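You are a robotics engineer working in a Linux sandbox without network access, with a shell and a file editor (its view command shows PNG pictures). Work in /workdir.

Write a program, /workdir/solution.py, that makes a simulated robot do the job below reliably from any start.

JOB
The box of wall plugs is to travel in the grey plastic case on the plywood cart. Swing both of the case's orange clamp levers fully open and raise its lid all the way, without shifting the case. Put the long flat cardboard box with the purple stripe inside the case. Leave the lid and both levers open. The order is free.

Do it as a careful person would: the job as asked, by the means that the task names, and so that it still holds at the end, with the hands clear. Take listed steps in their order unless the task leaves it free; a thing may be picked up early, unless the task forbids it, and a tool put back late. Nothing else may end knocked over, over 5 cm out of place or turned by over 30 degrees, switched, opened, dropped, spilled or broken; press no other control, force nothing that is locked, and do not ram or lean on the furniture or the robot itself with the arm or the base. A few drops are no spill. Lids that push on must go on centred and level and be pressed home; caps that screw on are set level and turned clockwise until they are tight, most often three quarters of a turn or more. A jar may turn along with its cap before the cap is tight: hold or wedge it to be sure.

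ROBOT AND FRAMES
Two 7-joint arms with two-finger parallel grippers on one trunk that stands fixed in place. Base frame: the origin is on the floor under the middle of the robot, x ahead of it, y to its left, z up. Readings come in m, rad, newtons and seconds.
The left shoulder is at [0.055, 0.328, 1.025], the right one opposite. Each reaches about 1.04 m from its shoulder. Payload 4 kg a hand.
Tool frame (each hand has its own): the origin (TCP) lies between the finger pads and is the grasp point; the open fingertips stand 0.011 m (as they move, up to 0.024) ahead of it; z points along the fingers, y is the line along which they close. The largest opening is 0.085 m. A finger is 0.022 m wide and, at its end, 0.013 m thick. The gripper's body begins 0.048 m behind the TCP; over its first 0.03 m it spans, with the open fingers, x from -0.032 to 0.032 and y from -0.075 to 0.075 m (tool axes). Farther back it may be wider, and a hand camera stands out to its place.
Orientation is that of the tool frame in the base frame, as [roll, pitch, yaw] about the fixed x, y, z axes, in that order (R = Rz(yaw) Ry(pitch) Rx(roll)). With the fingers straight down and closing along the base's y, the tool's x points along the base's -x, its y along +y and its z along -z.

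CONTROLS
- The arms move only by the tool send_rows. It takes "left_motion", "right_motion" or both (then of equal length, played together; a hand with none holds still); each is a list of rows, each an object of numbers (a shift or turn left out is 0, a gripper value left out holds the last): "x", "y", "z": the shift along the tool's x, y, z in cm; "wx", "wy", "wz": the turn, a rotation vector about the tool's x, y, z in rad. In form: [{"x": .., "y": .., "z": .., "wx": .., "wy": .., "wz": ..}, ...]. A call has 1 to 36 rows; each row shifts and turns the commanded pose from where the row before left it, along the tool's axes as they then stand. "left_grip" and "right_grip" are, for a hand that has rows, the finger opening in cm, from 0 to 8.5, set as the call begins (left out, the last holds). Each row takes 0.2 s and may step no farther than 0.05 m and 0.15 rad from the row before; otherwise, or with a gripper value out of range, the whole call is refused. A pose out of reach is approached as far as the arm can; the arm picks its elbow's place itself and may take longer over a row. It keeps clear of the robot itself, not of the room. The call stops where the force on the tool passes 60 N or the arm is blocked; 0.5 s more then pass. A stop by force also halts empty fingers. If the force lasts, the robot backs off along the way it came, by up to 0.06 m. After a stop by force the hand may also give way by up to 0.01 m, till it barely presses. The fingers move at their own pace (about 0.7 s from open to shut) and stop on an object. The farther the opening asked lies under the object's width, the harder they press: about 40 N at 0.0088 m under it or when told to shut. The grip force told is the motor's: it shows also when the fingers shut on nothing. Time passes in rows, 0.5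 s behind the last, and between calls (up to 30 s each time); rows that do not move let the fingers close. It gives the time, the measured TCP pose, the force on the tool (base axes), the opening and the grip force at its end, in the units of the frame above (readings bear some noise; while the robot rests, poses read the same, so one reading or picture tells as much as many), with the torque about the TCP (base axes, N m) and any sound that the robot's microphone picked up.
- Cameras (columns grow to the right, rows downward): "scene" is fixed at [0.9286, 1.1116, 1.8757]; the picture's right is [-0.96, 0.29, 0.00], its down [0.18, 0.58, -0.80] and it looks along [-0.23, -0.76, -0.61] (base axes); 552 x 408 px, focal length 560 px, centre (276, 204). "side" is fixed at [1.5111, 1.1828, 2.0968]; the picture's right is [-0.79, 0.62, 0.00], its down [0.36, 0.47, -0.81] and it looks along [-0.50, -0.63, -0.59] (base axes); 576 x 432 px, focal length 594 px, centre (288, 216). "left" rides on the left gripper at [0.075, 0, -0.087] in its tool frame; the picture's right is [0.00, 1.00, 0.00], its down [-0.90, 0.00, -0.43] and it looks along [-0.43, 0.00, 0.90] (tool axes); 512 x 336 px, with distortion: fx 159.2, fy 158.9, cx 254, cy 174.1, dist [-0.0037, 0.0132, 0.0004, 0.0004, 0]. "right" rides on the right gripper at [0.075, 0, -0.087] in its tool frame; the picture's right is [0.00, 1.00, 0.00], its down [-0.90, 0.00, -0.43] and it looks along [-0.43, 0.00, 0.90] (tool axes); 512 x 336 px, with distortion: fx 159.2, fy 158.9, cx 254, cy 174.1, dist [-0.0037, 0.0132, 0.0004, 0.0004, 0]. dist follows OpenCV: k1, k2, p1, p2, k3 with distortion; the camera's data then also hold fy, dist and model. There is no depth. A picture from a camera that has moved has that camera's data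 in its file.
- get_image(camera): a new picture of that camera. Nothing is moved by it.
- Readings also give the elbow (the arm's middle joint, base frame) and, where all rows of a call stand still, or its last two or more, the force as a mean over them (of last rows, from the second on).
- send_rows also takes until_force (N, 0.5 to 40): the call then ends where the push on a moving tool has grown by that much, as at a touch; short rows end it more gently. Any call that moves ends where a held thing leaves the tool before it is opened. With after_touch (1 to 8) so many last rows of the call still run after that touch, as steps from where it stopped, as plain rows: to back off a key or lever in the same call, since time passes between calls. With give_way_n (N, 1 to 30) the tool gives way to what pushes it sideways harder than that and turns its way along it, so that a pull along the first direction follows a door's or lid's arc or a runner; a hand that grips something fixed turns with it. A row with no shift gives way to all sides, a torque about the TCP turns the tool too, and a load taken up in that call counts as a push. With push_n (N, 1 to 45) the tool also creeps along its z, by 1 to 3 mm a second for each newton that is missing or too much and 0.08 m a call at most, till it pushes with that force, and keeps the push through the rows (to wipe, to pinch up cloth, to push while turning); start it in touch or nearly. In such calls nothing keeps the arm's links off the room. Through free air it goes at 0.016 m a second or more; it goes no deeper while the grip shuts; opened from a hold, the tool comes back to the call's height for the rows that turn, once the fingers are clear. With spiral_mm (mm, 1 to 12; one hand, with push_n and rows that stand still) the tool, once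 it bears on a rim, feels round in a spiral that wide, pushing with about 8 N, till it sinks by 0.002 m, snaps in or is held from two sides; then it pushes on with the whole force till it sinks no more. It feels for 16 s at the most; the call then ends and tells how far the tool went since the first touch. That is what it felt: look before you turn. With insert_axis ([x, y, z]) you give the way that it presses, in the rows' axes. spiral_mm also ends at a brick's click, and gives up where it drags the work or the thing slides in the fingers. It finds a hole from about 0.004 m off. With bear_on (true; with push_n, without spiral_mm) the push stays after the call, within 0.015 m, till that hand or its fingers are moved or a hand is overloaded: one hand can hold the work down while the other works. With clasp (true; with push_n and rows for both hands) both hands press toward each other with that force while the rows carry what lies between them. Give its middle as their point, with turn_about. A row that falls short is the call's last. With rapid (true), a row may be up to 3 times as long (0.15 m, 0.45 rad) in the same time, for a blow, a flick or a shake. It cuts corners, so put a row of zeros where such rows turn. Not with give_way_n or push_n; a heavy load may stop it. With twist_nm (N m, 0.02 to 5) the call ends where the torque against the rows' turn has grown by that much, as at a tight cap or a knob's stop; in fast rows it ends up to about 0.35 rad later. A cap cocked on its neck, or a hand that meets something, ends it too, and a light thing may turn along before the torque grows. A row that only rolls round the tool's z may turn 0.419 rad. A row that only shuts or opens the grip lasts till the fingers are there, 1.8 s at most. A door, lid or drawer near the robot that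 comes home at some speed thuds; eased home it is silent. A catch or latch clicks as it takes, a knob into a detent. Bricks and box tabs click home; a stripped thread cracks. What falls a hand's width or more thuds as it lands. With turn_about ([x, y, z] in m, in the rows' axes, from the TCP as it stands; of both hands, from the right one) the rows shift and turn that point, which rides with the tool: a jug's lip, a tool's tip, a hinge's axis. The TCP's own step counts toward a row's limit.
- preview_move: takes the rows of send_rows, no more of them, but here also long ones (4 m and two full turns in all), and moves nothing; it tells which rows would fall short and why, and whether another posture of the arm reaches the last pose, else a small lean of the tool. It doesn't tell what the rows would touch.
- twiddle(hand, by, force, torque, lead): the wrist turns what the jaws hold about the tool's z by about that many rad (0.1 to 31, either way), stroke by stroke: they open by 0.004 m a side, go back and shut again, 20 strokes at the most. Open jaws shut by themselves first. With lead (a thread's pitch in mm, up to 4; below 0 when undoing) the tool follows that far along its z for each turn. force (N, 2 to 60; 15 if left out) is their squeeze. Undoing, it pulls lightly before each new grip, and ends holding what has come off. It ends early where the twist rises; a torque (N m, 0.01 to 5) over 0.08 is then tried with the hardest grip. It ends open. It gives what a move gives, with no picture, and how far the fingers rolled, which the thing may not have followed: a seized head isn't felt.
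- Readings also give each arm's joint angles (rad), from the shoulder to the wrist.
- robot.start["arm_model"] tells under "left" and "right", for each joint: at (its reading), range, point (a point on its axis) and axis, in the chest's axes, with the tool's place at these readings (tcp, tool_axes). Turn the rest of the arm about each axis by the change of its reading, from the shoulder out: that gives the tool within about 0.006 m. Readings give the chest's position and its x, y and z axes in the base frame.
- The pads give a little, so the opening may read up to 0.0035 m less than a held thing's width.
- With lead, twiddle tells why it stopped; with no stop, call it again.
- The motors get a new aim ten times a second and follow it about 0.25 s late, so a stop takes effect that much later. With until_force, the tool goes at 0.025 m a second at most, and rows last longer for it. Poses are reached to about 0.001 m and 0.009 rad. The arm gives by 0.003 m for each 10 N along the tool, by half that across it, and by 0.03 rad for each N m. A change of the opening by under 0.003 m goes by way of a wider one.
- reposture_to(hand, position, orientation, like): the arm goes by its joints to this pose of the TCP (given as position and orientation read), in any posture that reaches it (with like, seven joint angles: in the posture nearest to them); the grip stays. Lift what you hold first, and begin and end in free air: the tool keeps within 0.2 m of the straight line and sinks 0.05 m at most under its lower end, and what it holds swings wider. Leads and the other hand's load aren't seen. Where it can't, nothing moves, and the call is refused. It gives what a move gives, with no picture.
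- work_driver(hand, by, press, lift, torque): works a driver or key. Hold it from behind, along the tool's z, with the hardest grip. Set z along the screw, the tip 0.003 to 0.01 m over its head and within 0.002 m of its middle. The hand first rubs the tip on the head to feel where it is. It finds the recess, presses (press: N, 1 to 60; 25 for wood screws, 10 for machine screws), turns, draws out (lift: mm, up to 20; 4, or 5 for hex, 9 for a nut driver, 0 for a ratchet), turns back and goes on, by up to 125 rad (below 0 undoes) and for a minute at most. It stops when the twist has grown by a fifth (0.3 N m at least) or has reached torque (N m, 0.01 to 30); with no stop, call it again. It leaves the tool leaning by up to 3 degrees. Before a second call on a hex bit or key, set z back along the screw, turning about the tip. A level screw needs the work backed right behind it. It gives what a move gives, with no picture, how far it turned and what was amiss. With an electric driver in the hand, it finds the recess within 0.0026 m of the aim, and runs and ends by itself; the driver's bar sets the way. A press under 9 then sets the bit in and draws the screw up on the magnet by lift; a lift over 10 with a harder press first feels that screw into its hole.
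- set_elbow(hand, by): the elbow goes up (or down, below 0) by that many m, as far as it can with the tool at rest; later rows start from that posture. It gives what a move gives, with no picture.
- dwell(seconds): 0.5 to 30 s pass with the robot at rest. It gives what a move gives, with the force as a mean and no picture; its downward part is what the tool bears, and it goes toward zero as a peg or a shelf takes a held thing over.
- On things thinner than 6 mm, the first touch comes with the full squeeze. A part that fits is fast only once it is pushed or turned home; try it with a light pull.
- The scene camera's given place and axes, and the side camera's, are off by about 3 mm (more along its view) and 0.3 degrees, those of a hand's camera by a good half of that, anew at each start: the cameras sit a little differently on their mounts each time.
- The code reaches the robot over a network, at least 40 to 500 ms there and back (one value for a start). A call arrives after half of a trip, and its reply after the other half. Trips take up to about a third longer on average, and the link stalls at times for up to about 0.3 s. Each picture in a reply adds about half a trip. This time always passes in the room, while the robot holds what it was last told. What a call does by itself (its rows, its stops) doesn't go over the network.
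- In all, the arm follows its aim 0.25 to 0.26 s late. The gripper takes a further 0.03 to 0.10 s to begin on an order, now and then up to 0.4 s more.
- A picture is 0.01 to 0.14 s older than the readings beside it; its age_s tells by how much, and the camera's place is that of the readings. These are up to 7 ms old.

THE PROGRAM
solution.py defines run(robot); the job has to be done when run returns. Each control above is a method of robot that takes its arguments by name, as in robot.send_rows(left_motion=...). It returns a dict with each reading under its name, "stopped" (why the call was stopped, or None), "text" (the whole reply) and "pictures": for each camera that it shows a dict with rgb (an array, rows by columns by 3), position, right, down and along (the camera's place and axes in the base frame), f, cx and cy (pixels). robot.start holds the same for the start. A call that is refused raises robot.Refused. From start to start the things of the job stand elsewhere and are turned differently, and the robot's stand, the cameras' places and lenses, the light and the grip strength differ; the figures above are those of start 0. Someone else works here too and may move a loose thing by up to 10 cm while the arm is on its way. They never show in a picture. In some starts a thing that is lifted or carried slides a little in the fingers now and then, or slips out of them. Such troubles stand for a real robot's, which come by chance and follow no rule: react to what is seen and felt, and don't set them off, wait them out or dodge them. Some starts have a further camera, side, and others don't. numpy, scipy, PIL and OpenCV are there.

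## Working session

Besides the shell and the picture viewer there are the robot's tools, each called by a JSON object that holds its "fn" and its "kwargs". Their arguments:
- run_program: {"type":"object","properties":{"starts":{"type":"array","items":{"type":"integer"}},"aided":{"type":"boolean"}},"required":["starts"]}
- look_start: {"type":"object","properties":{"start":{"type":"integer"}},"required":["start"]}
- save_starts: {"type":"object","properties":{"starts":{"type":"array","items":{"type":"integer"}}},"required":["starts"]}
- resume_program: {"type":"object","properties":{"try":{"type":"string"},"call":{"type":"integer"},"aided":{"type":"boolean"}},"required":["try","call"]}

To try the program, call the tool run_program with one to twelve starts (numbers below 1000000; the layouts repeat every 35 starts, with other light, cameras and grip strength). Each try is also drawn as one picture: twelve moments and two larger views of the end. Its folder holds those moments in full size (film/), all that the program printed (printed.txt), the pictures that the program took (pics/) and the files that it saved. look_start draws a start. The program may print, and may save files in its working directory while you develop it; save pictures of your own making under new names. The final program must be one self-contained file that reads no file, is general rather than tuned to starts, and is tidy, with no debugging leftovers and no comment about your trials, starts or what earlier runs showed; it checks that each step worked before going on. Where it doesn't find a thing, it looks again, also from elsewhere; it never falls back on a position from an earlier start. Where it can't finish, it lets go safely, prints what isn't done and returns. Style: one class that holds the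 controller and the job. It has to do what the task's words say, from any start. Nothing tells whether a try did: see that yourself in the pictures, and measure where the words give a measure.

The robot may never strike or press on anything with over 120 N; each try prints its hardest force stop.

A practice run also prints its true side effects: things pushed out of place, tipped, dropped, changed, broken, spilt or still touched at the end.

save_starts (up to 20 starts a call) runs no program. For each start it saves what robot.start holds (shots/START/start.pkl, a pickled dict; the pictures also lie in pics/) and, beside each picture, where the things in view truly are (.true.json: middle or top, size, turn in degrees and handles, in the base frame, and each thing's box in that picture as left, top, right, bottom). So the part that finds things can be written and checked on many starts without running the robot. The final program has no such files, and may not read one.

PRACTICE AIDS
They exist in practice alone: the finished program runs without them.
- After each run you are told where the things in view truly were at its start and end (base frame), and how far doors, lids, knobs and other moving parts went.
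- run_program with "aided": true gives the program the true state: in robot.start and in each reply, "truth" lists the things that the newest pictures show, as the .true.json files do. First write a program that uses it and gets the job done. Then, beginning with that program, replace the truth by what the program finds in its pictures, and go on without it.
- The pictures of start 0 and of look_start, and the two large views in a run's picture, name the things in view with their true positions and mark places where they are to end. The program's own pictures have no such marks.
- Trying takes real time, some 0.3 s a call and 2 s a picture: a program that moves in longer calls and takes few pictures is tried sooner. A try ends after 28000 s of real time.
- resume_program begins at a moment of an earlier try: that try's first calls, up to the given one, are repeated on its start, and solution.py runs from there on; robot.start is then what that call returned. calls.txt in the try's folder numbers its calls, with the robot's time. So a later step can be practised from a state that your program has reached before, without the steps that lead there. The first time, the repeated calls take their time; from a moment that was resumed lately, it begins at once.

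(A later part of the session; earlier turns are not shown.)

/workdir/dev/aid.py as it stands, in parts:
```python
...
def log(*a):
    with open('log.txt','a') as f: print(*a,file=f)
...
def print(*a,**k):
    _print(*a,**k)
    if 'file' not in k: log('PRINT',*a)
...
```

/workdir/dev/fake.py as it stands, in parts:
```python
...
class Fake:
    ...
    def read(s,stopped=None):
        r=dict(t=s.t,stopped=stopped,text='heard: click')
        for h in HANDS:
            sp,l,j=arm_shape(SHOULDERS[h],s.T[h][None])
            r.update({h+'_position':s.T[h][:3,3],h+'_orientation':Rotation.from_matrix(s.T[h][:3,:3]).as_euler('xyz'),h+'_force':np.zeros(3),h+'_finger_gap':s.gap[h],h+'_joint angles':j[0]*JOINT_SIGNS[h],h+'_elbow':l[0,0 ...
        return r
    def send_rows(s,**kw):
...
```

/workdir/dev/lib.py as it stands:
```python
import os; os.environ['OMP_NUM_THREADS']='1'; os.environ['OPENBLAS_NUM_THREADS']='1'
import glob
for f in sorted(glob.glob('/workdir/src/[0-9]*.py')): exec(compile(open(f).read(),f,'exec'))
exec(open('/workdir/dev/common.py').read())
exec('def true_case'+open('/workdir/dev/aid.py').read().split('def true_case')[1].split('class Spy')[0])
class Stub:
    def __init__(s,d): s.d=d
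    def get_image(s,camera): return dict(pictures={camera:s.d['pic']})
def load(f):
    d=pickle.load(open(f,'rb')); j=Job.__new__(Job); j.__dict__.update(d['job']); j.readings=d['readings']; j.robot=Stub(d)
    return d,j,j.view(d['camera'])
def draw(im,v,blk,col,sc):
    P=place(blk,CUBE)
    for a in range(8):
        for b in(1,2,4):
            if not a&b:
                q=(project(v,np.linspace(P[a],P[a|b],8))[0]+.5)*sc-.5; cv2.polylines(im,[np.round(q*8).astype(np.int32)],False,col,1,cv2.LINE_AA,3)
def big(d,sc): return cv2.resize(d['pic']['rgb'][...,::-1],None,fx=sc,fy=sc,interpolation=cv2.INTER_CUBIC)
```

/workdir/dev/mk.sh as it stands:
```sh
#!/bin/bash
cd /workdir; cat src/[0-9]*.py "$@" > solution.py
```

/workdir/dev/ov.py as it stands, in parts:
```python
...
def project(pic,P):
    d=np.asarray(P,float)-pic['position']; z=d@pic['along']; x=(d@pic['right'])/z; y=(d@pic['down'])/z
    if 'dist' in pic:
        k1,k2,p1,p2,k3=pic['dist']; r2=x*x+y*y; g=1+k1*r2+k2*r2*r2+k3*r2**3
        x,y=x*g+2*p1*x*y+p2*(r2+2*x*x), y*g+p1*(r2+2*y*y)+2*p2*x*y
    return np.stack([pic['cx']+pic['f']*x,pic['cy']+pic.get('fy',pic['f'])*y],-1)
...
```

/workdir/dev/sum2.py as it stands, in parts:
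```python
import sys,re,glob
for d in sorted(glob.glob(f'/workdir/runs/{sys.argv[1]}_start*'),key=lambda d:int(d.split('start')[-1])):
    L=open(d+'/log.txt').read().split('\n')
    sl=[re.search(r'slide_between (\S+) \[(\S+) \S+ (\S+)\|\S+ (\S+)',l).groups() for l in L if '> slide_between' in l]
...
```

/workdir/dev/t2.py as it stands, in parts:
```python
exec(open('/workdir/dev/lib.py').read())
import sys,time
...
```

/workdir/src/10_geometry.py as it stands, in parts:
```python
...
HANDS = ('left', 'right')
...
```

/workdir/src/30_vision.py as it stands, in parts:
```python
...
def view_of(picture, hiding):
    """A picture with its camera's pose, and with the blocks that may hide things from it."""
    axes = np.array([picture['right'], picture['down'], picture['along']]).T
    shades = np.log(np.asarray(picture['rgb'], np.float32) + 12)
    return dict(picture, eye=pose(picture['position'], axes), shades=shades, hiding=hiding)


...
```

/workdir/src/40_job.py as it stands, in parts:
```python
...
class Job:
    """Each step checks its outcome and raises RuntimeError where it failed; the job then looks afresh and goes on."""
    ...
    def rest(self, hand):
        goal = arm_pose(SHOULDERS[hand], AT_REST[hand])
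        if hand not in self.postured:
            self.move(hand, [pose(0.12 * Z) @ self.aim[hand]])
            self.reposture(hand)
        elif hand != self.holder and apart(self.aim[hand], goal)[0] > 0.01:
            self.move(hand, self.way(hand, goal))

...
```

{"fn": "run_program", "kwargs": {"starts": [70,72,75,79,86,88,93,97,100,101], "aided": true}}

```text
start 70: the program ran to its end; ended at 240 s after 75 calls; force stops 0; side effects: plug box was dropped, not set down; picture: runs/028_start70/film.png
truly, at the start (base frame, m): wiring case first catch middle [0.773, 0.098, 0.959], turned to 0.0 degrees (shut 0.0, open 80.0); wiring case second catch middle [0.623, -0.057, 0.959], turned to 0.0 degrees (shut 0.0, open 80.0); wiring case lid middle [0.796, -0.075, 0.978], turned to -0.0 degrees (shut 0.0, open 105.0); wall plug box middle [0.896, 0.372, 1.026], turned 175.0 degrees; cover cap bag middle [0.559, 0.345, 0.974]; hinge pack middle [0.546, 0.338, 0.921], turned -139.0 degrees; fittings carton middle [0.59, 0.286, 0.929], turned -139.0 degrees; lid middle [0.694, 0.281, 1.08], turned -135.0 degrees; shelf pin bag middle [0.578, 0.189, 0.901]; hand wipe tub middle [0.694, 0.281, 0.982], turned -135.0 degrees; spirit level middle [0.612, 0.619, 0.914], turned -132.0 degrees; wall plug middle [0.707, 0.509, 0.885], turned -85.0 degrees
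truly, at the end (base frame, m): wiring case first catch middle [0.756, 0.114, 0.939], turned to 79.9 degrees (shut 0.0, open 80.0); wiring case second catch middle [0.606, -0.041, 0.939], turned to 80.0 degrees (shut 0.0, open 80.0); wiring case lid middle [0.918, -0.192, 1.106], turned to 105.0 degrees (shut 0.0, open 105.0); wall plug box middle [0.807, -0.018, 0.917], turned -146.0 degrees; wiring case top [0.797, -0.076, 0.885], turned -134.0 degrees
truly, parts that move: wiring case first catch turns from 0 (shut) to 80 (open) degrees: 0 at the start, 0 to 79.9 on the way, 79.9 at the end; wiring case second catch turns from 0 (shut) to 80 (open) degrees: 0 at the start, 0 to 80 on the way, 80 at the end; wiring case lid turns from 0 (shut) to 105 (open) degrees: -0 at the start, -0 to 105 on the way, 105 at the end; sander switch slides from 0 (shut) to 14 (open) mm: 0 at the start, 0 to 0 on the way, 0 at the end; cart front first drawer slides from 0 (shut) to 400 (open) mm: 0 at the start, 0 to 0 on the way, 0 at the end; drill driver chuck turns from 0 (shut) to 360 (open) degrees: -0 at the start, -0 to -0 on the way, -0 at the end; sander battery release key turns from 0 (shut) to 12 (open) degrees: -0 at the start, -0 to -0 on the way, -0 at the end
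Trouble: the box slipped out of the fingers.
The box is in the case; the lid and both levers are open.

start 72: the program ran to its end; ended at 1307 s after 438 calls; force stops 0; side effects: none; picture: runs/028_start72/film.png
truly, at the start (base frame, m): wiring case first catch middle [0.783, -0.239, 0.959], turned to 0.0 degrees (shut 0.0, open 80.0); wiring case second catch middle [0.926, -0.076, 0.959], turned to 0.0 degrees (shut 0.0, open 80.0); wiring case lid middle [0.752, -0.067, 0.978], turned to -0.0 degrees (shut 0.0, open 105.0); wall plug box middle [0.896, 0.443, 1.026], turned 175.0 degrees; cover cap bag middle [0.559, 0.415, 0.974]; hinge pack middle [0.546, 0.408, 0.921], turned -139.0 degrees; fittings carton middle [0.59, 0.357, 0.929], turned -139.0 degrees; shelf pin bag middle [0.578, 0.259, 0.901]; lid middle [0.694, 0.352, 1.08], turned -135.0 degrees; hand wipe tub middle [0.694, 0.352, 0.982], turned -135.0 degrees
truly, at the end (base frame, m): wiring case first catch middle [0.8, -0.256, 0.939], turned to 80.0 degrees (shut 0.0, open 80.0); wiring case second catch middle [0.946, -0.096, 0.939], turned to 80.0 degrees (shut 0.0, open 80.0); wiring case lid middle [0.629, 0.046, 1.106], turned to 105.0 degrees (shut 0.0, open 105.0); wall plug box middle [0.858, 0.212, 0.908], turned 3.0 degrees; wiring case top [0.753, -0.067, 0.885], turned 48.0 degrees; cover cap bag middle [0.559, 0.415, 0.974]
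truly, parts that move: wiring case first catch turns from 0 (shut) to 80 (open) degrees: 0 at the start, 0 to 80 on the way, 80 at the end; wiring case second catch turns from 0 (shut) to 80 (open) degrees: 0 at the start, 0 to 80 on the way, 80 at the end; wiring case lid turns from 0 (shut) to 105 (open) degrees: -0 at the start, -0 to 105 on the way, 105 at the end; sander switch slides from 0 (shut) to 14 (open) mm: 0 at the start, 0 to 0 on the way, 0 at the end; sander battery release key turns from 0 (shut) to 12 (open) degrees: -0 at the start, -0 to -0 on the way, -0 at the end; drill driver chuck turns from 0 (shut) to 360 (open) degrees: -0 at the start, -0 to -0 on the way, -0 at the end
Trouble: the box slipped out of the fingers.
Trouble: the fingers did not get round the box.
Trouble: the box is not to be seen.
Trouble: the box is not to be seen.
Trouble: the box is not to be seen.
Trouble: the box is not to be seen.
Trouble: the box is not to be seen.
Trouble: there is no clear way for the right hand.
Trouble: the box is not to be seen.
Trouble: the box is not to be seen.
Not done: the box is not in the case.

start 75: the program ran to its end; ended at 293 s after 92 calls; force stops 0; side effects: none; picture: runs/028_start75/film.png
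truly, at the start (base frame, m): wiring case first catch middle [0.9, -0.149, 0.959], turned to 0.0 degrees (shut 0.0, open 80.0); wiring case second catch middle [0.754, 0.01, 0.959], turned to 0.0 degrees (shut 0.0, open 80.0); wiring case lid middle [0.726, -0.162, 0.978], turned to -0.0 degrees (shut 0.0, open 105.0); wall plug box middle [0.896, 0.372, 1.026], turned 175.0 degrees; cover cap bag middle [0.559, 0.345, 0.974]; hinge pack middle [0.546, 0.338, 0.921], turned -139.0 degrees; fittings carton middle [0.59, 0.286, 0.929], turned -139.0 degrees; lid middle [0.694, 0.281, 1.08], turned -135.0 degrees; shelf pin bag middle [0.578, 0.189, 0.901]; hand wipe tub middle [0.694, 0.281, 0.982], turned -135.0 degrees; spirit level middle [0.612, 0.619, 0.914], turned -132.0 degrees; wall plug middle [0.707, 0.509, 0.885], turned -85.0 degrees
truly, at the end (base frame, m): wiring case first catch middle [0.918, -0.133, 0.939], turned to 80.0 degrees (shut 0.0, open 80.0); wiring case second catch middle [0.771, 0.026, 0.939], turned to 80.0 degrees (shut 0.0, open 80.0); wiring case lid middle [0.602, -0.276, 1.106], turned to 105.0 degrees (shut 0.0, open 105.0); wall plug box middle [0.721, -0.24, 0.906], turned 133.0 degrees; wiring case top [0.725, -0.163, 0.885], turned 133.0 degrees
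truly, parts that move: wiring case first catch turns from 0 (shut) to 80 (open) degrees: 0 at the start, 0 to 80 on the way, 80 at the end; wiring case second catch turns from 0 (shut) to 80 (open) degrees: 0 at the start, 0 to 80 on the way, 80 at the end; wiring case lid turns from 0 (shut) to 105 (open) degrees: -0 at the start, -0 to 105 on the way, 105 at the end; drill driver chuck turns from 0 (shut) to 360 (open) degrees: -0 at the start, -0 to -0 on the way, -0 at the end; sander switch slides from 0 (shut) to 14 (open) mm: 0 at the start, 0 to 0 on the way, 0 at the end; sander battery release key turns from 0 (shut) to 12 (open) degrees: -0 at the start, -0 to -0 on the way, -0 at the end
Trouble: the box slipped out of the fingers.
Trouble: the left hand was stopped: it fell short.
The box is in the case; the lid and both levers are open.

start 79: the program ran to its end; ended at 248 s after 92 calls; force stops 0; side effects: none; picture: runs/028_start79/film.png
truly, at the start (base frame, m): wiring case first catch middle [0.89, -0.082, 0.959], turned to 0.0 degrees (shut 0.0, open 80.0); wiring case second catch middle [0.741, 0.074, 0.959], turned to 0.0 degrees (shut 0.0, open 80.0); wiring case lid middle [0.716, -0.098, 0.978], turned to -0.0 degrees (shut 0.0, open 105.0); wall plug box middle [0.896, 0.372, 1.026], turned 175.0 degrees; cover cap bag middle [0.559, 0.345, 0.974]; hinge pack middle [0.546, 0.338, 0.921], turned -139.0 degrees; fittings carton middle [0.59, 0.286, 0.929], turned -139.0 degrees; lid middle [0.694, 0.281, 1.08], turned -135.0 degrees; shelf pin bag middle [0.578, 0.189, 0.901]; hand wipe tub middle [0.694, 0.281, 0.982], turned -135.0 degrees; spirit level middle [0.612, 0.619, 0.914], turned -132.0 degrees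; wall plug middle [0.707, 0.509, 0.885], turned -85.0 degrees
truly, at the end (base frame, m): wiring case first catch middle [0.907, -0.066, 0.939], turned to 80.0 degrees (shut 0.0, open 80.0); wiring case second catch middle [0.759, 0.091, 0.939], turned to 80.0 degrees (shut 0.0, open 80.0); wiring case lid middle [0.594, -0.215, 1.106], turned to 105.0 degrees (shut 0.0, open 105.0); wall plug box middle [0.735, -0.182, 0.906], turned 147.0 degrees; wiring case top [0.716, -0.099, 0.885], turned 133.0 degrees
truly, parts that move: wiring case first catch turns from 0 (shut) to 80 (open) degrees: 0 at the start, 0 to 80 on the way, 80 at the end; wiring case second catch turns from 0 (shut) to 80 (open) degrees: 0 at the start, 0 to 80 on the way, 80 at the end; wiring case lid turns from 0 (shut) to 105 (open) degrees: -0 at the start, -0 to 105 on the way, 105 at the end; sander switch slides from 0 (shut) to 14 (open) mm: 0 at the start, 0 to 0 on the way, 0 at the end; sander battery release key turns from 0 (shut) to 12 (open) degrees: -0 at the start, -0 to -0 on the way, -0 at the end; drill driver chuck turns from 0 (shut) to 360 (open) degrees: -0 at the start, -0 to -0 on the way, -0 at the end; drill driver trigger slides from 0 (shut) to 8 (open) mm: -0 at the start, -0 to -0 on the way, -0 at the end
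Trouble: the box slipped out of the fingers.
The box is in the case; the lid and both levers are open.

start 86: the program ran to its end; ended at 271 s after 94 calls; force stops 0; side effects: none; picture: runs/028_start86/film.png
truly, at the start (base frame, m): wiring case first catch middle [0.913, -0.148, 0.959], turned to 0.0 degrees (shut 0.0, open 80.0); wiring case second catch middle [0.751, -0.005, 0.959], turned to 0.0 degrees (shut 0.0, open 80.0); wiring case lid middle [0.742, -0.179, 0.978], turned to -0.0 degrees (shut 0.0, open 105.0); wall plug box middle [0.931, 0.337, 1.026], turned 175.0 degrees; cover cap bag middle [0.595, 0.309, 0.974]; hinge pack middle [0.581, 0.302, 0.921], turned -139.0 degrees; fittings carton middle [0.626, 0.251, 0.929], turned -139.0 degrees; lid middle [0.73, 0.246, 1.08], turned -135.0 degrees; shelf pin bag middle [0.613, 0.153, 0.901]; hand wipe tub middle [0.73, 0.246, 0.982], turned -135.0 degrees; spirit level middle [0.647, 0.583, 0.914], turned -132.0 degrees
truly, at the end (base frame, m): wiring case first catch middle [0.929, -0.13, 0.939], turned to 80.0 degrees (shut 0.0, open 80.0); wiring case second catch middle [0.767, 0.013, 0.939], turned to 80.0 degrees (shut 0.0, open 80.0); wiring case lid middle [0.63, -0.306, 1.106], turned to 105.0 degrees (shut 0.0, open 105.0); wall plug box middle [0.741, -0.257, 0.912], turned 136.0 degrees; wiring case top [0.741, -0.18, 0.885], turned 139.0 degrees
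truly, parts that move: wiring case first catch turns from 0 (shut) to 80 (open) degrees: 0 at the start, 0 to 80 on the way, 80 at the end; wiring case second catch turns from 0 (shut) to 80 (open) degrees: 0 at the start, 0 to 80 on the way, 80 at the end; wiring case lid turns from 0 (shut) to 105 (open) degrees: -0 at the start, -0 to 105 on the way, 105 at the end; drill driver chuck turns from 0 (shut) to 360 (open) degrees: -0 at the start, -0 to -0 on the way, -0 at the end; sander battery release key turns from 0 (shut) to 12 (open) degrees: -0 at the start, -0 to -0 on the way, -0 at the end; sander switch slides from 0 (shut) to 14 (open) mm: 0 at the start, 0 to 0 on the way, 0 at the end; drill driver trigger slides from 0 (shut) to 8 (open) mm: -0 at the start, -0 to -0 on the way, -0 at the end
Trouble: the box slipped out of the fingers.
The box is in the case; the lid and both levers are open.

start 88: the program ran to its end; ended at 560 s after 183 calls; force stops 0; side effects: plug box was dropped, not set down; picture: runs/028_start88/film.png
truly, at the start (base frame, m): wiring case first catch middle [0.603, -0.236, 0.959], turned to 0.0 degrees (shut 0.0, open 80.0); wiring case second catch middle [0.762, -0.382, 0.959], turned to 0.0 degrees (shut 0.0, open 80.0); wiring case lid middle [0.775, -0.208, 0.978], turned to -0.0 degrees (shut 0.0, open 105.0); wall plug box middle [0.896, 0.372, 1.026], turned 175.0 degrees; cover cap bag middle [0.559, 0.345, 0.974]; hinge pack middle [0.546, 0.338, 0.921], turned -139.0 degrees; fittings carton middle [0.59, 0.286, 0.929], turned -139.0 degrees; lid middle [0.694, 0.281, 1.08], turned -135.0 degrees; shelf pin bag middle [0.578, 0.189, 0.901]; hand wipe tub middle [0.694, 0.281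, 0.982], turned -135.0 degrees; spirit level middle [0.612, 0.619, 0.914], turned -132.0 degrees
truly, at the end (base frame, m): wiring case first catch middle [0.587, -0.253, 0.939], turned to 79.9 degrees (shut 0.0, open 80.0); wiring case second catch middle [0.746, -0.399, 0.939], turned to 80.0 degrees (shut 0.0, open 80.0); wiring case lid middle [0.89, -0.083, 1.106], turned to 105.0 degrees (shut 0.0, open 105.0); wall plug box middle [0.744, 0.4, 1.008], turned -152.0 degrees; wiring case top [0.776, -0.207, 0.885], turned -43.0 degrees
truly, parts that move: wiring case first catch turns from 0 (shut) to 80 (open) degrees: 0 at the start, 0 to 79.9 on the way, 79.9 at the end; wiring case second catch turns from 0 (shut) to 80 (open) degrees: 0 at the start, 0 to 80 on the way, 80 at the end; wiring case lid turns from 0 (shut) to 105 (open) degrees: -0 at the start, -0 to 105 on the way, 105 at the end; sander switch slides from 0 (shut) to 14 (open) mm: 0 at the start, 0 to 0 on the way, 0 at the end; drill driver chuck turns from 0 (shut) to 360 (open) degrees: -0 at the start, -0 to -0 on the way, -0 at the end
Trouble: the box slipped out of the fingers.
Trouble: the fingers did not get round the box.
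Trouble: the fingers did not get round the box.
Trouble: the fingers did not get round the box.
Trouble: the fingers did not get round the box.
Trouble: the fingers did not get round the box.
Trouble: the fingers did not get round the box.
Trouble: the fingers did not get round the box.
Trouble: the fingers did not get round the box.
Trouble: the fingers did not get round the box.
Not done: the box is not in the case.

start 93: the program ran to its end; ended at 858 s after 322 calls; force stops 0; side effects: plug box was dropped, not set down; picture: runs/028_start93/film.png
truly, at the start (base frame, m): wiring case first catch middle [0.687, -0.264, 0.959], turned to 0.0 degrees (shut 0.0, open 80.0); wiring case second catch middle [0.843, -0.414, 0.959], turned to 0.0 degrees (shut 0.0, open 80.0); wiring case lid middle [0.86, -0.24, 0.978], turned to -0.0 degrees (shut 0.0, open 105.0); wall plug box middle [0.931, 0.407, 1.026], turned 175.0 degrees; cover cap bag middle [0.595, 0.38, 0.974]; hinge pack middle [0.581, 0.373, 0.921], turned -139.0 degrees; fittings carton middle [0.626, 0.322, 0.929], turned -139.0 degrees; shelf pin bag middle [0.613, 0.224, 0.901]; lid middle [0.73, 0.317, 1.08], turned -135.0 degrees; hand wipe tub middle [0.73, 0.317, 0.982], turned -135.0 degrees
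truly, at the end (base frame, m): wiring case first catch middle [0.671, -0.28, 0.939], turned to 80.0 degrees (shut 0.0, open 80.0); wiring case second catch middle [0.826, -0.431, 0.939], turned to 79.9 degrees (shut 0.0, open 80.0); wiring case lid middle [0.978, -0.118, 1.106], turned to 105.0 degrees (shut 0.0, open 105.0); wall plug box middle [0.777, 0.399, 1.007], turned 176.0 degrees; wiring case top [0.861, -0.239, 0.885], turned -44.0 degrees
truly, parts that move: wiring case first catch turns from 0 (shut) to 80 (open) degrees: 0 at the start, 0 to 80 on the way, 80 at the end; wiring case second catch turns from 0 (shut) to 80 (open) degrees: 0 at the start, 0 to 79.9 on the way, 79.9 at the end; wiring case lid turns from 0 (shut) to 105 (open) degrees: -0 at the start, -0 to 105 on the way, 105 at the end; sander switch slides from 0 (shut) to 14 (open) mm: 0 at the start, 0 to 0 on the way, 0 at the end
Trouble: the box slipped out of the fingers.
Trouble: the box is not to be seen.
Trouble: the box is not to be seen.
Trouble: the box is not to be seen.
Trouble: the box is not to be seen.
Trouble: the box is not to be seen.
Trouble: the box is not to be seen.
Trouble: the box is not to be seen.
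Trouble: the box is not to be seen.
Trouble: the box is not to be seen.
Not done: the box is not in the case.

start 97: the program ran to its end; ended at 784 s after 220 calls; force stops 0; side effects: none; picture: runs/028_start97/film.png
truly, at the start (base frame, m): wiring case first catch middle [0.951, -0.208, 0.959], turned to 0.0 degrees (shut 0.0, open 80.0); wiring case second catch middle [0.808, -0.046, 0.959], turned to 0.0 degrees (shut 0.0, open 80.0); wiring case lid middle [0.777, -0.217, 0.978], turned to -0.0 degrees (shut 0.0, open 105.0); wall plug box middle [0.896, 0.372, 1.026], turned 175.0 degrees; cover cap bag middle [0.559, 0.345, 0.974]; hinge pack middle [0.546, 0.338, 0.921], turned -139.0 degrees; fittings carton middle [0.59, 0.286, 0.929], turned -139.0 degrees; lid middle [0.694, 0.281, 1.08], turned -135.0 degrees; shelf pin bag middle [0.578, 0.189, 0.901]; hand wipe tub middle [0.694, 0.281, 0.982], turned -135.0 degrees; spirit level middle [0.612, 0.619, 0.914], turned -132.0 degrees; wall plug middle [0.707, 0.509, 0.885], turned -85.0 degrees
truly, at the end (base frame, m): wiring case first catch middle [0.968, -0.192, 0.939], turned to 80.0 degrees (shut 0.0, open 80.0); wiring case second catch middle [0.825, -0.03, 0.939], turned to 80.0 degrees (shut 0.0, open 80.0); wiring case lid middle [0.65, -0.329, 1.106], turned to 105.0 degrees (shut 0.0, open 105.0); wall plug box middle [0.85, 0.363, 1.026], turned 155.0 degrees; wiring case top [0.776, -0.218, 0.885], turned 132.0 degrees
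truly, parts that move: wiring case first catch turns from 0 (shut) to 80 (open) degrees: 0 at the start, 0 to 80 on the way, 80 at the end; wiring case second catch turns from 0 (shut) to 80 (open) degrees: 0 at the start, 0 to 80 on the way, 80 at the end; wiring case lid turns from 0 (shut) to 105 (open) degrees: -0 at the start, -0 to 105 on the way, 105 at the end; sander switch slides from 0 (shut) to 14 (open) mm: 0 at the start, 0 to 0 on the way, 0 at the end; sander battery release key turns from 0 (shut) to 12 (open) degrees: -0 at the start, -0 to -0 on the way, -0 at the end; drill driver chuck turns from 0 (shut) to 360 (open) degrees: -0 at the start, -0 to -0 on the way, -0 at the end
Trouble: the box slipped out of the fingers.
Trouble: the fingers did not get round the box.
Trouble: the box is no longer where it was.
Trouble: the fingers did not get round the box.
Trouble: the fingers did not get round the box.
Trouble: the box is no longer where it was.
Trouble: the fingers did not get round the box.
Trouble: the fingers did not get round the box.
Trouble: the box slipped out of the fingers.
Trouble: the fingers did not get round the box.
Not done: the box is not in the case.

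start 100: the program ran to its end; ended at 958 s after 285 calls; force stops 0; side effects: none; picture: runs/028_start100/film.png
truly, at the start (base frame, m): wiring case first catch middle [0.872, -0.128, 0.959], turned to 0.0 degrees (shut 0.0, open 80.0); wiring case second catch middle [0.715, 0.02, 0.959], turned to 0.0 degrees (shut 0.0, open 80.0); wiring case lid middle [0.699, -0.154, 0.978], turned to -0.0 degrees (shut 0.0, open 105.0); wall plug box middle [0.896, 0.372, 1.026], turned 175.0 degrees; cover cap bag middle [0.559, 0.345, 0.974]; hinge pack middle [0.546, 0.338, 0.921], turned -139.0 degrees; fittings carton middle [0.59, 0.286, 0.929], turned -139.0 degrees; lid middle [0.694, 0.281, 1.08], turned -135.0 degrees; shelf pin bag middle [0.578, 0.189, 0.901]; hand wipe tub middle [0.694, 0.281, 0.982], turned -135.0 degrees; spirit level middle [0.612, 0.619, 0.914], turned -132.0 degrees; wiring case middle [0.699, -0.154, 0.922], turned 137.0 degrees; wall plug middle [0.707, 0.509, 0.885], turned -85.0 degrees
truly, at the end (base frame, m): wiring case first catch middle [0.888, -0.111, 0.939], turned to 80.0 degrees (shut 0.0, open 80.0); wiring case second catch middle [0.731, 0.037, 0.939], turned to 80.0 degrees (shut 0.0, open 80.0); wiring case lid middle [0.583, -0.276, 1.106], turned to 105.0 degrees (shut 0.0, open 105.0); wall plug box middle [0.887, 0.331, 0.977], turned -84.0 degrees; wiring case top [0.699, -0.154, 0.885], turned 137.0 degrees
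truly, parts that move: wiring case first catch turns from 0 (shut) to 80 (open) degrees: 0 at the start, 0 to 80 on the way, 80 at the end; wiring case second catch turns from 0 (shut) to 80 (open) degrees: 0 at the start, 0 to 80 on the way, 80 at the end; wiring case lid turns from 0 (shut) to 105 (open) degrees: -0 at the start, -0 to 105 on the way, 105 at the end; drill driver chuck turns from 0 (shut) to 360 (open) degrees: -0 at the start, -0 to -0 on the way, -0 at the end; cart front first drawer slides from 0 (shut) to 400 (open) mm: 0 at the start, 0 to 0 on the way, 0 at the end; sander switch slides from 0 (shut) to 14 (open) mm: 0 at the start, 0 to 0 on the way, 0 at the end; sander battery release key turns from 0 (shut) to 12 (open) degrees: -0 at the start, -0 to -0 on the way, -0 at the end
Trouble: the box slipped out of the fingers.
Trouble: the left hand was stopped: it fell short.
Trouble: the left hand was stopped: it fell short.
Trouble: the left hand was stopped: it fell short.
Trouble: the left hand was stopped: it fell short.
Trouble: the box is not to be seen.
Trouble: the box is not to be seen.
Trouble: the box is not to be seen.
Trouble: the left hand was stopped: it fell short.
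Trouble: the left hand was stopped: it fell short.
Not done: the box is not in the case.

start 101: the program ran to its end; ended at 312 s after 94 calls; force stops 0; side effects: none; picture: runs/028_start101/film.png
truly, at the start (base frame, m): wiring case first catch middle [0.674, -0.228, 0.959], turned to 0.0 degrees (shut 0.0, open 80.0); wiring case second catch middle [0.824, -0.384, 0.959], turned to 0.0 degrees (shut 0.0, open 80.0); wiring case lid middle [0.848, -0.211, 0.978], turned to -0.0 degrees (shut 0.0, open 105.0); wall plug box middle [0.931, 0.407, 1.026], turned 175.0 degrees; cover cap bag middle [0.595, 0.38, 0.974]; hinge pack middle [0.581, 0.373, 0.921], turned -139.0 degrees; fittings carton middle [0.626, 0.322, 0.929], turned -139.0 degrees; shelf pin bag middle [0.613, 0.224, 0.901]; lid middle [0.73, 0.317, 1.08], turned -135.0 degrees; hand wipe tub middle [0.73, 0.317, 0.982], turned -135.0 degrees; wiring case middle [0.849, -0.211, 0.922], turned -46.0 degrees
truly, at the end (base frame, m): wiring case first catch middle [0.657, -0.245, 0.939], turned to 80.0 degrees (shut 0.0, open 80.0); wiring case second catch middle [0.807, -0.401, 0.939], turned to 79.9 degrees (shut 0.0, open 80.0); wiring case lid middle [0.97, -0.094, 1.106], turned to 105.0 degrees (shut 0.0, open 105.0); wall plug box middle [0.823, -0.1, 0.95], turned 124.0 degrees; wiring case top [0.849, -0.211, 0.885], turned -46.0 degrees
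truly, parts that move: wiring case first catch turns from 0 (shut) to 80 (open) degrees: 0 at the start, 0 to 80 on the way, 80 at the end; wiring case second catch turns from 0 (shut) to 80 (open) degrees: 0 at the start, 0 to 79.9 on the way, 79.9 at the end; wiring case lid turns from 0 (shut) to 105 (open) degrees: -0 at the start, -0 to 105 on the way, 105 at the end; sander switch slides from 0 (shut) to 14 (open) mm: 0 at the start, 0 to 0 on the way, 0 at the end
Trouble: the box slipped out of the fingers.
Trouble: the box slipped out of the fingers.
Trouble: the left hand was stopped: stopped in row 1 (left hand): the held thing left the tool; the commanded pose is now the measured one.
The box is in the case; the lid and both levers are open.
```

```bash
cd /workdir && cat > dev/drops.py <<'E'
import sys,glob,pickle,numpy as np,cv2,re
exec(open('/workdir/dev/lib.py').read())
tiles=[]
for run in sorted(glob.glob('/workdir/runs/'+sys.argv[1]),key=lambda d:int(d.split('start')[-1])):
    L=open(run+'/log.txt').read().split('\n')
    i=[k for k,l in enumerate(L) if 'DROPPED' in l]
    if not i: print(run,'no drop'); continue
    pics=[l.split() for l in L[i[0]:] if l.startswith('  pic')]
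    a=[p for p in pics if p[2]=='scene'][0]; b=[p for p in pics if p[2] in HANDS]
    row=[]
    for p in [a]+b[:1]:
        d=pickle.load(open(run+'/p%02d_%s.pkl'%(int(p[1]),p[2]),'rb')); t=d['truth']['wall plug box']
        v=view_of(d['pic'],np.zeros((0,4,4))); c=project(v,np.array([t['centre']]))[0][0]
        r=70 if p[2]=='scene' else 85
        im=cv2.getRectSubPix(d['pic']['rgb'],(2*r,2*r),(float(c[0]),float(c[1]))); im=cv2.resize(im,(240,240),interpolation=cv2.INTER_CUBIC)
        cv2.putText(im,run.split('start')[-1]+' '+p[1],(3,14),0,0.5,(255,255,0)); row.append(im)
    if len(row)<2: row.append(0*row[0])
    print(run[-12:],L[0],L[i[0]][8:],t['centre'],t['yaw'],t['tilt'])
    tiles.append(np.hstack(row))
while len(tiles)%3: tiles.append(0*tiles[0])
cv2.imwrite('/workdir/view/drops.png',np.vstack([np.hstack(tiles[i:i+3]) for i in range(0,len(tiles),3)])[...,::-1])
print(t)
E
python dev/drops.py '028_*'; python dev/sum2.py 028 | grep -v PRINT | cut -c1-20,100-400 | grep -o "arms.*\|OTHER.*"
```

```text
/028_start70 DROP after 0.6 go<set_down<stow_box [0.7907, 0.02, 1.1474] [0.807, -0.018, 0.917] -146.0 7
/028_start72 DROP after 0.5 go<hand_over<stow_box [0.7206, 0.2597, 1.3405] [0.858, 0.212, 0.908] 3.0 11
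/028_start75 DROP after 0.09 pick_up<stow_box<work [0.8651, 0.3746, 1.1272] [0.869, 0.373, 1.02] -172.0 7
/028_start79 DROP after 0.06 pick_up<stow_box<work [0.8949, 0.3709, 1.099] [0.88, 0.365, 1.019] -176.0 7
/028_start86 DROP after 0.14 go<set_down<stow_box [0.8497, 0.3417, 1.1737] [0.89, 0.327, 1.022] -178.0 8
/028_start88 DROP after 0.27 go<set_down<stow_box [0.7597, 0.3508, 1.2619] [0.748, 0.408, 1.009] -145.0 14
/028_start93 DROP after 0.35 go<hand_over<stow_box [0.7619, 0.3942, 1.3602] [0.777, 0.399, 1.007] 176.0 16
/028_start97 DROP after 0.27 go<set_down<stow_box [0.7862, 0.2911, 1.2233] [0.835, 0.361, 1.026] 161.0 94
028_start100 DROP after 0.27 go<set_down<stow_box [0.8206, 0.3289, 1.2459] [0.887, 0.331, 0.977] -84.0 95
028_start101 DROP after 0.09 pick_up<stow_box<work [0.8638, 0.4136, 1.1404] [0.903, 0.411, 1.02] 175.0 7
{'name': 'wall plug box', 'centre': [0.903, 0.411, 1.02], 'size': [0.175, 0.05, 0.042], 'yaw': 175.0, 'tilt': 7, 'foot_top_z': [0.989, 1.052]}
arms 254 254
arms 291 291
arms 263 263
arms 226 226
```

View /workdir/view/drops.png

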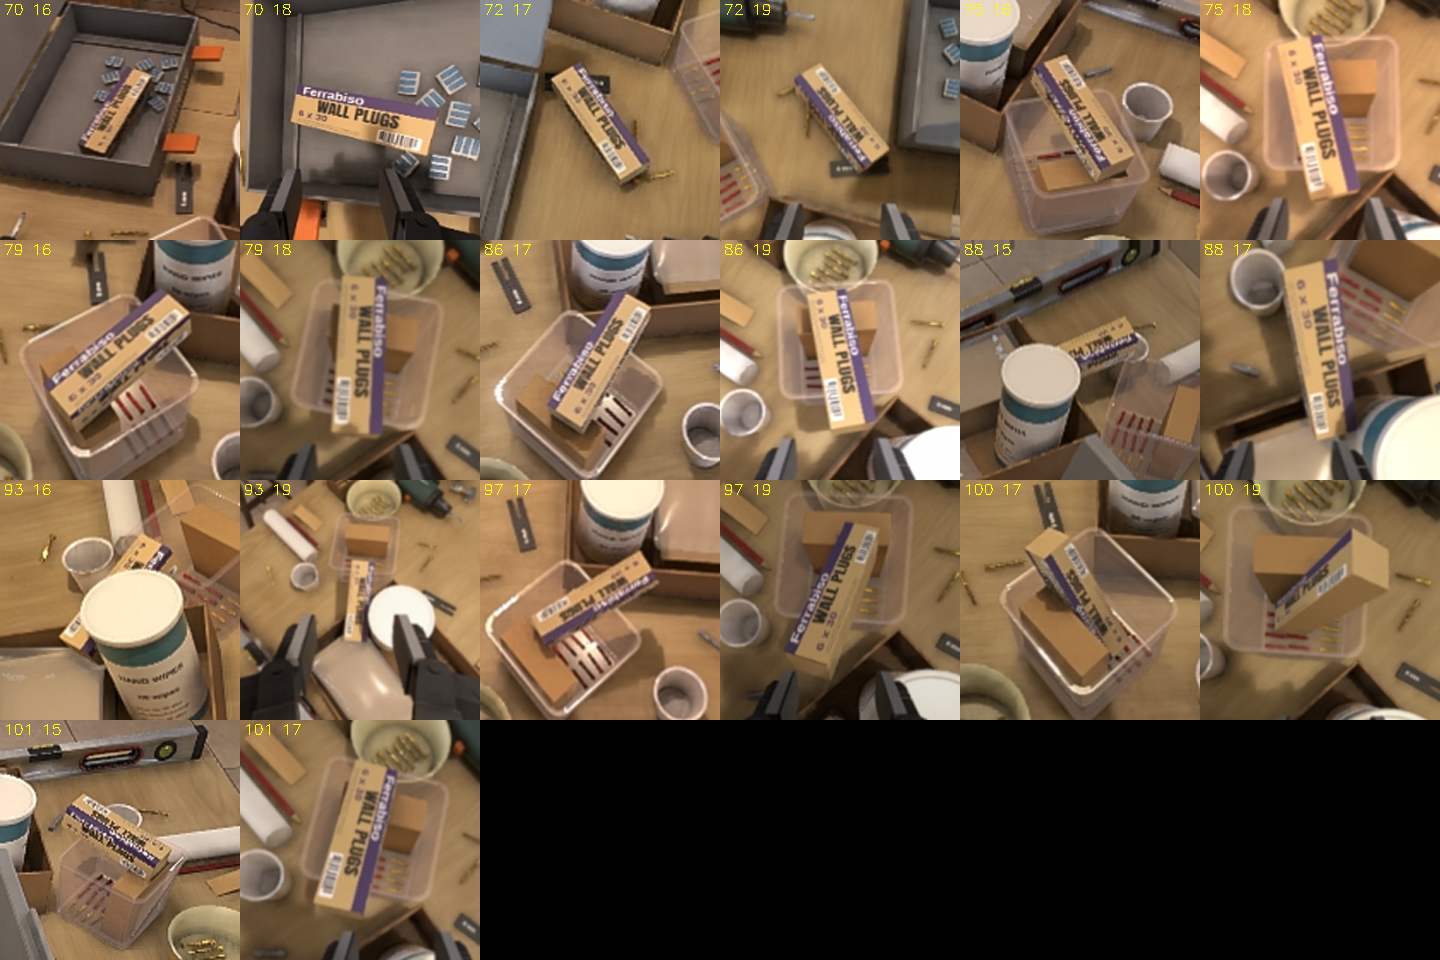

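```bash
cd /workdir && cat dev/lg2.sh; awk '/DROPPED/{f=1} f' runs/028_start101/log.txt | grep -v "plan_look\|plan_way" | sed 's/\[80.0, 79.9, 105.0\]//; s/C\[[^]]*\]//' | cut -c1-200 | head -60; echo; grep -B7 "fell short" runs/028_start75/log.txt | cut -c1-330
```

```text
#!/bin/bash
# dev/lg2.sh RUN from-pattern to-pattern
cut -c1-260 /workdir/runs/$1/log.txt | sed -n "/$2/,/${3:-ZZZ}/p" | grep -v -e plan_way -e plan_look -e '^  pic' | sed -e 's/ el[0-9]* sp[-0-9]*//' -e 's/<[a-z_]*<[a-z_]* / /' -e 's/<[a-z_]* / /' -e 's/ stopped in row.*/ STOP/' -e 's/\[0\.[89][0-9]*, 0\.[34][0-9]*, 1\.026\] 175.0 0//' -e 's/\[80.0, [0-9.]*, 105.0\]//'
DROPPED pick_up<stow_box<work [0.8638, 0.4136, 1.1404]
212.9 l pick_up<stow_box<work 11 [-442 -441  260] F [ 0.3 -0.4  0.1] g45/0N el28 sp81 arms300   [0.903, 0.411, 1.02] 175.0 7 inhand [  9   1 -97]
PRINT Trouble: the box slipped out of the fingers.
218.4 l rest<survey<work 21 [-252 -912  451] F [0.2 0.2 0.1] g45/0N el3 sp167 arms300   [0.903, 0.411, 1.02] 175.0 7
  pic 15 scene scout<survey<work
    > spot_case 0.28 2.0s
    > fit_edges 0.49 [10.3 -12.5 -6.0|0.0 0.0 0.3] 0.2s
    > lid_angle 106 0.2s
  pic 16 scene scout<find_box<stow_box
    > spot_box 0.89 [906.8 372.4 1055.1|0.0 0.0 167.3] flat 3.6s
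232.2 l go<look<find_box 24 [-355 -462  283] F [-0.2 -0.5  0.7] g45/0N el25 sp36 arms300   [0.903, 0.411, 1.02] 175.0 7
  pic 17 left look<find_box<stow_box
    > spot_box 0.96 [906.7 412.9 1008.0|0.0 0.0 174.0] flat 2.1s
    > plan_offer -1.5 (-32,39) 0.3s
    > plan_offer -156.8 (-52,34) 0.3s
    > plan_grasp -3.9 (-10,48) 1.8s
    > plan_grasp -0.5 (-52,66) 1.9s
242.2 l go<pick_up<stow_box 6 [-317 -506  390] F [-0.7 -0.6  0.1] g45/0N el29 sp34 arms300   [0.903, 0.411, 1.02] 175.0 7
246.3 l go<pick_up<stow_box 16 [-430 -461  240] F [-0.2  0.7 -0.8] g85/0N el51 sp105 arms300   [0.903, 0.411, 1.02] 175.0 7
  pic 18 left pick_up<stow_box<work
    > fit_box 0.94 [-1.5 -2.8 1.3|0.0 0.0 1.4] 0.6s
252.6 l take<pick_up<stow_box 22 [-448 -434  152] F [ 0.6 -0.3  1.1] g85/0N el51 sp113 arms300   [0.903, 0.411, 1.02] 175.0 7
254.0 l grip<close_on_box<take 1 [-449 -434  156] F [ 0.5 -1.   3.6] g55/24N el53 sp112 arms300   [0.911, 0.41, 1.029] 175.0 3
  pic 19 left close_on_box<take<pick_up
257.5 l pick_up<stow_box<work 11 [-426 -461  243] F [-0.   0.6 -0.2] g55/24N el48 sp107 arms300   [0.876, 0.414, 1.116] 175.0 3 inhand [ 5  0 16]
  pic 20 left track_box<pick_up<stow_box
    > slide_between 1.00 [0.1 0.0 -0.1|0.0 -0.1 0.0] 1.4s
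    > plan_place -5.5 1.1s
    > plan_grasp -0.5 (-52,65) 2.2s
    > plan_meeting -1.3 0.6s
270.6 l go<hand_over<stow_box 26 [ -48 -123  295] F [-1.  -1.  -0.1] g45/0N el69 sp48 arms300   [0.823, -0.1, 0.95] 124.0 86 inhand [  14 -141 -148] heard: thud stopped in row 26 (left hand): the held
PRINT Trouble: the box slipped out of the fingers.
272.0 l rest<survey<work 34 [ -49 -124  293] F [-1.6 -1.  -1. ] g45/0N el70 sp48 arms300   [0.823, -0.1, 0.95] 124.0 86 stopped in row 1 (left hand): the held thing left the tool; the commanded pose i
PRINT Trouble: the left hand was stopped: stopped in row 1 (left hand): the held thing left the tool; the commanded pose is now the measured one.
279.8 l rest<survey<work 32 [-252 -911  451] F [-0.2  1.1  0.3] g45/0N el31 sp167 arms300   [0.823, -0.1, 0.95] 124.0 86
  pic 21 scene scout<survey<work
    > spot_case 0.28 2.2s
    > fit_edges 0.50 [10.3 -12.5 -5.8|0.0 0.0 0.4] 0.3s
    > lid_angle 106 0.3s
  pic 22 scene scout<find_box<stow_box
    > spot_box 0.85 [745.4 6.2 821.5|0.0 0.0 123.5] flat 2.9s
293.1 l go<look<find_box 24 [ -17 -387  276] F [ 0.3 -0.7 -0.3] g45/0N el72 sp36 arms300   [0.823, -0.1, 0.95] 124.0 86
  pic 23 left look<find_box<stow_box
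    > spot_box 0.00 [0.0 0.0 880.0|0.0 0.0 0.0] flat 0.0s
  pic 24 side scout<find_box<stow_box
    > spot_box 0.85 [821.6 -52.0 908.9|0.0 0.0 115.1] SIDE 2.2s
302.6 l go<look<find_box 21 [ -29 -253  276] F [ 0.9 -1.  -0.2] g45/0N el67 sp36 arms300   [0.823, -0.1, 0.95] 124.0 86
  pic 25 left look<find_box<stow_box
    > spot_box 0.86 [876.1 -147.6 825.0|0.0 0.0 119.8] flat 2.1s
312.1 l rest<attempt<_run_code 27 [-251 -911  450] F [ 0.3  0.1 -0.6] g45/0N el25 sp168 arms300   [0.823, -0.1, 0.95] 124.0 86
PRINT The box is in the case; the lid and both levers are open.

    > plan_way lack -8 0.7s
282.9 l go<look<look_inside 22 [-17 161 265] F [0.1 0.4 1.5] g61/0N el24 sp43 arms300 [80.0, 80.0, 105.0] C[1.6 -0.1 -0.1] [0.721, -0.24, 0.906] 133.0 0
  pic 23 left look<look_inside<stow_box
    > fit_edges 0.65 [0.6 -12.9 -6.4|0.0 0.0 -0.1] 0.2s
    > fit_box 0.96 [-10.3 1.2 11.6|0.0 -0.0 0.6] 0.6s
    > plan_way lack -15 0.7s
292.4 l rest<attempt<_run_code 31 [292 791 464] F [ 1.  -0.4  0.6] g61/0N el20 sp155 arms300 [80.0, 80.0, 105.0] C[1.6 -0.1 -0.1] [0.721, -0.24, 0.906] 133.0 0
PRINT Trouble: the left hand was stopped: it fell short.
```

```bash
cd /workdir && cat > dev/short.py <<'E'

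def run(robot):
    j=Job(robot); j.rest('right')
    def go(rows,**k):
        r=robot.send_rows(right_motion=rows,**k); j.readings=r
        print(len(rows),r['t'],np.round(r['right_position'],4),np.round(r['right_orientation'],3),r['stopped'],[l for l in r['text'].split('\n') if not l.startswith(('t:','left','right','chest'))])
    print(j.aim['right'][:3,3])
    up=j.aim['right'][:3,:3].T@Z*4
    row=dict(x=up[0],y=up[1],z=up[2]); back={k:-v for k,v in row.items()}
    go([{}])
    go([row]*8)
    go([{}])
    go([back]*8)
    go([{}])
    go([dict(wz=0.14)]*26)
    go([{}])
    go([dict(wz=-0.14)]*26)
E
dev/mk.sh dev/short.py
```

```text
(no output)
```

{"fn": "run_program", "kwargs": {"starts": [0], "aided": true}}

```text
start 0: the program ran to its end; ended at 30 s after 10 calls; force stops 0; side effects: case elec lid was not taken as far as it goes; picture: runs/029_start0/film.png
truly, at the start (base frame, m): wiring case first catch middle [0.773, 0.098, 0.959], turned to 0.0 degrees (shut 0.0, open 80.0); wiring case second catch middle [0.623, -0.057, 0.959], turned to 0.0 degrees (shut 0.0, open 80.0); wiring case lid middle [0.796, -0.075, 0.978], turned to -0.0 degrees (shut 0.0, open 105.0); wall plug box middle [0.896, 0.372, 1.026], turned 175.0 degrees; cover cap bag middle [0.559, 0.345, 0.974]; hinge pack middle [0.546, 0.338, 0.921], turned -139.0 degrees; fittings carton middle [0.59, 0.286, 0.929], turned -139.0 degrees; lid middle [0.694, 0.281, 1.08], turned -135.0 degrees; shelf pin bag middle [0.578, 0.189, 0.901]; hand wipe tub middle [0.694, 0.281, 0.982], turned -135.0 degrees; spirit level middle [0.612, 0.619, 0.914], turned -132.0 degrees; wall plug middle [0.707, 0.509, 0.885], turned -85.0 degrees
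truly, at the end (base frame, m): wiring case first catch middle [0.773, 0.098, 0.959], turned to 0.0 degrees (shut 0.0, open 80.0); wiring case second catch middle [0.623, -0.057, 0.959], turned to 0.0 degrees (shut 0.0, open 80.0); wiring case lid middle [0.796, -0.075, 0.978], turned to -0.0 degrees (shut 0.0, open 105.0); wall plug box middle [0.896, 0.372, 1.026], turned 175.0 degrees; cover cap bag middle [0.559, 0.345, 0.974]; hinge pack middle [0.546, 0.338, 0.921], turned -139.0 degrees; fittings carton middle [0.59, 0.286, 0.929], turned -139.0 degrees; lid middle [0.694, 0.281, 1.08], turned -135.0 degrees; shelf pin bag middle [0.578, 0.189, 0.901]; hand wipe tub middle [0.694, 0.281, 0.982], turned -135.0 degrees; spirit level middle [0.612, 0.619, 0.914], turned -132.0 degrees; wall plug middle [0.707, 0.509, 0.885], turned -85.0 degrees
truly, parts that move: wiring case first catch turns from 0 (shut) to 80 (open) degrees: 0 at the start, 0 to 0 on the way, 0 at the end; wiring case second catch turns from 0 (shut) to 80 (open) degrees: 0 at the start, 0 to 0 on the way, 0 at the end; wiring case lid turns from 0 (shut) to 105 (open) degrees: -0 at the start, -0 to -0 on the way, -0 at the end
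[ 0.4003 -0.6216  1.3309]
1 10.5 [ 0.4004 -0.6217  1.3306] [-3.136 -0.81  -0.707] None []
8 12.8 [ 0.4002 -0.6218  1.5116] [-3.137 -0.811 -0.707] None []
1 13.6 [ 0.4002 -0.6217  1.5116] [-3.137 -0.811 -0.707] None []
8 16.7 [ 0.3996 -0.6218  1.1914] [-3.138 -0.814 -0.705] None []
1 17.5 [ 0.3996 -0.6222  1.1913] [-3.136 -0.81  -0.707] None []
26 23.2 [ 0.4013 -0.6218  1.1919] [2.677 0.691 1.775] None []
1 24.0 [ 0.4009 -0.6221  1.1922] [2.678 0.693 1.777] None []
26 30.1 [ 0.4012 -0.6223  1.1911] [-3.14  -0.815 -0.702] None []
```

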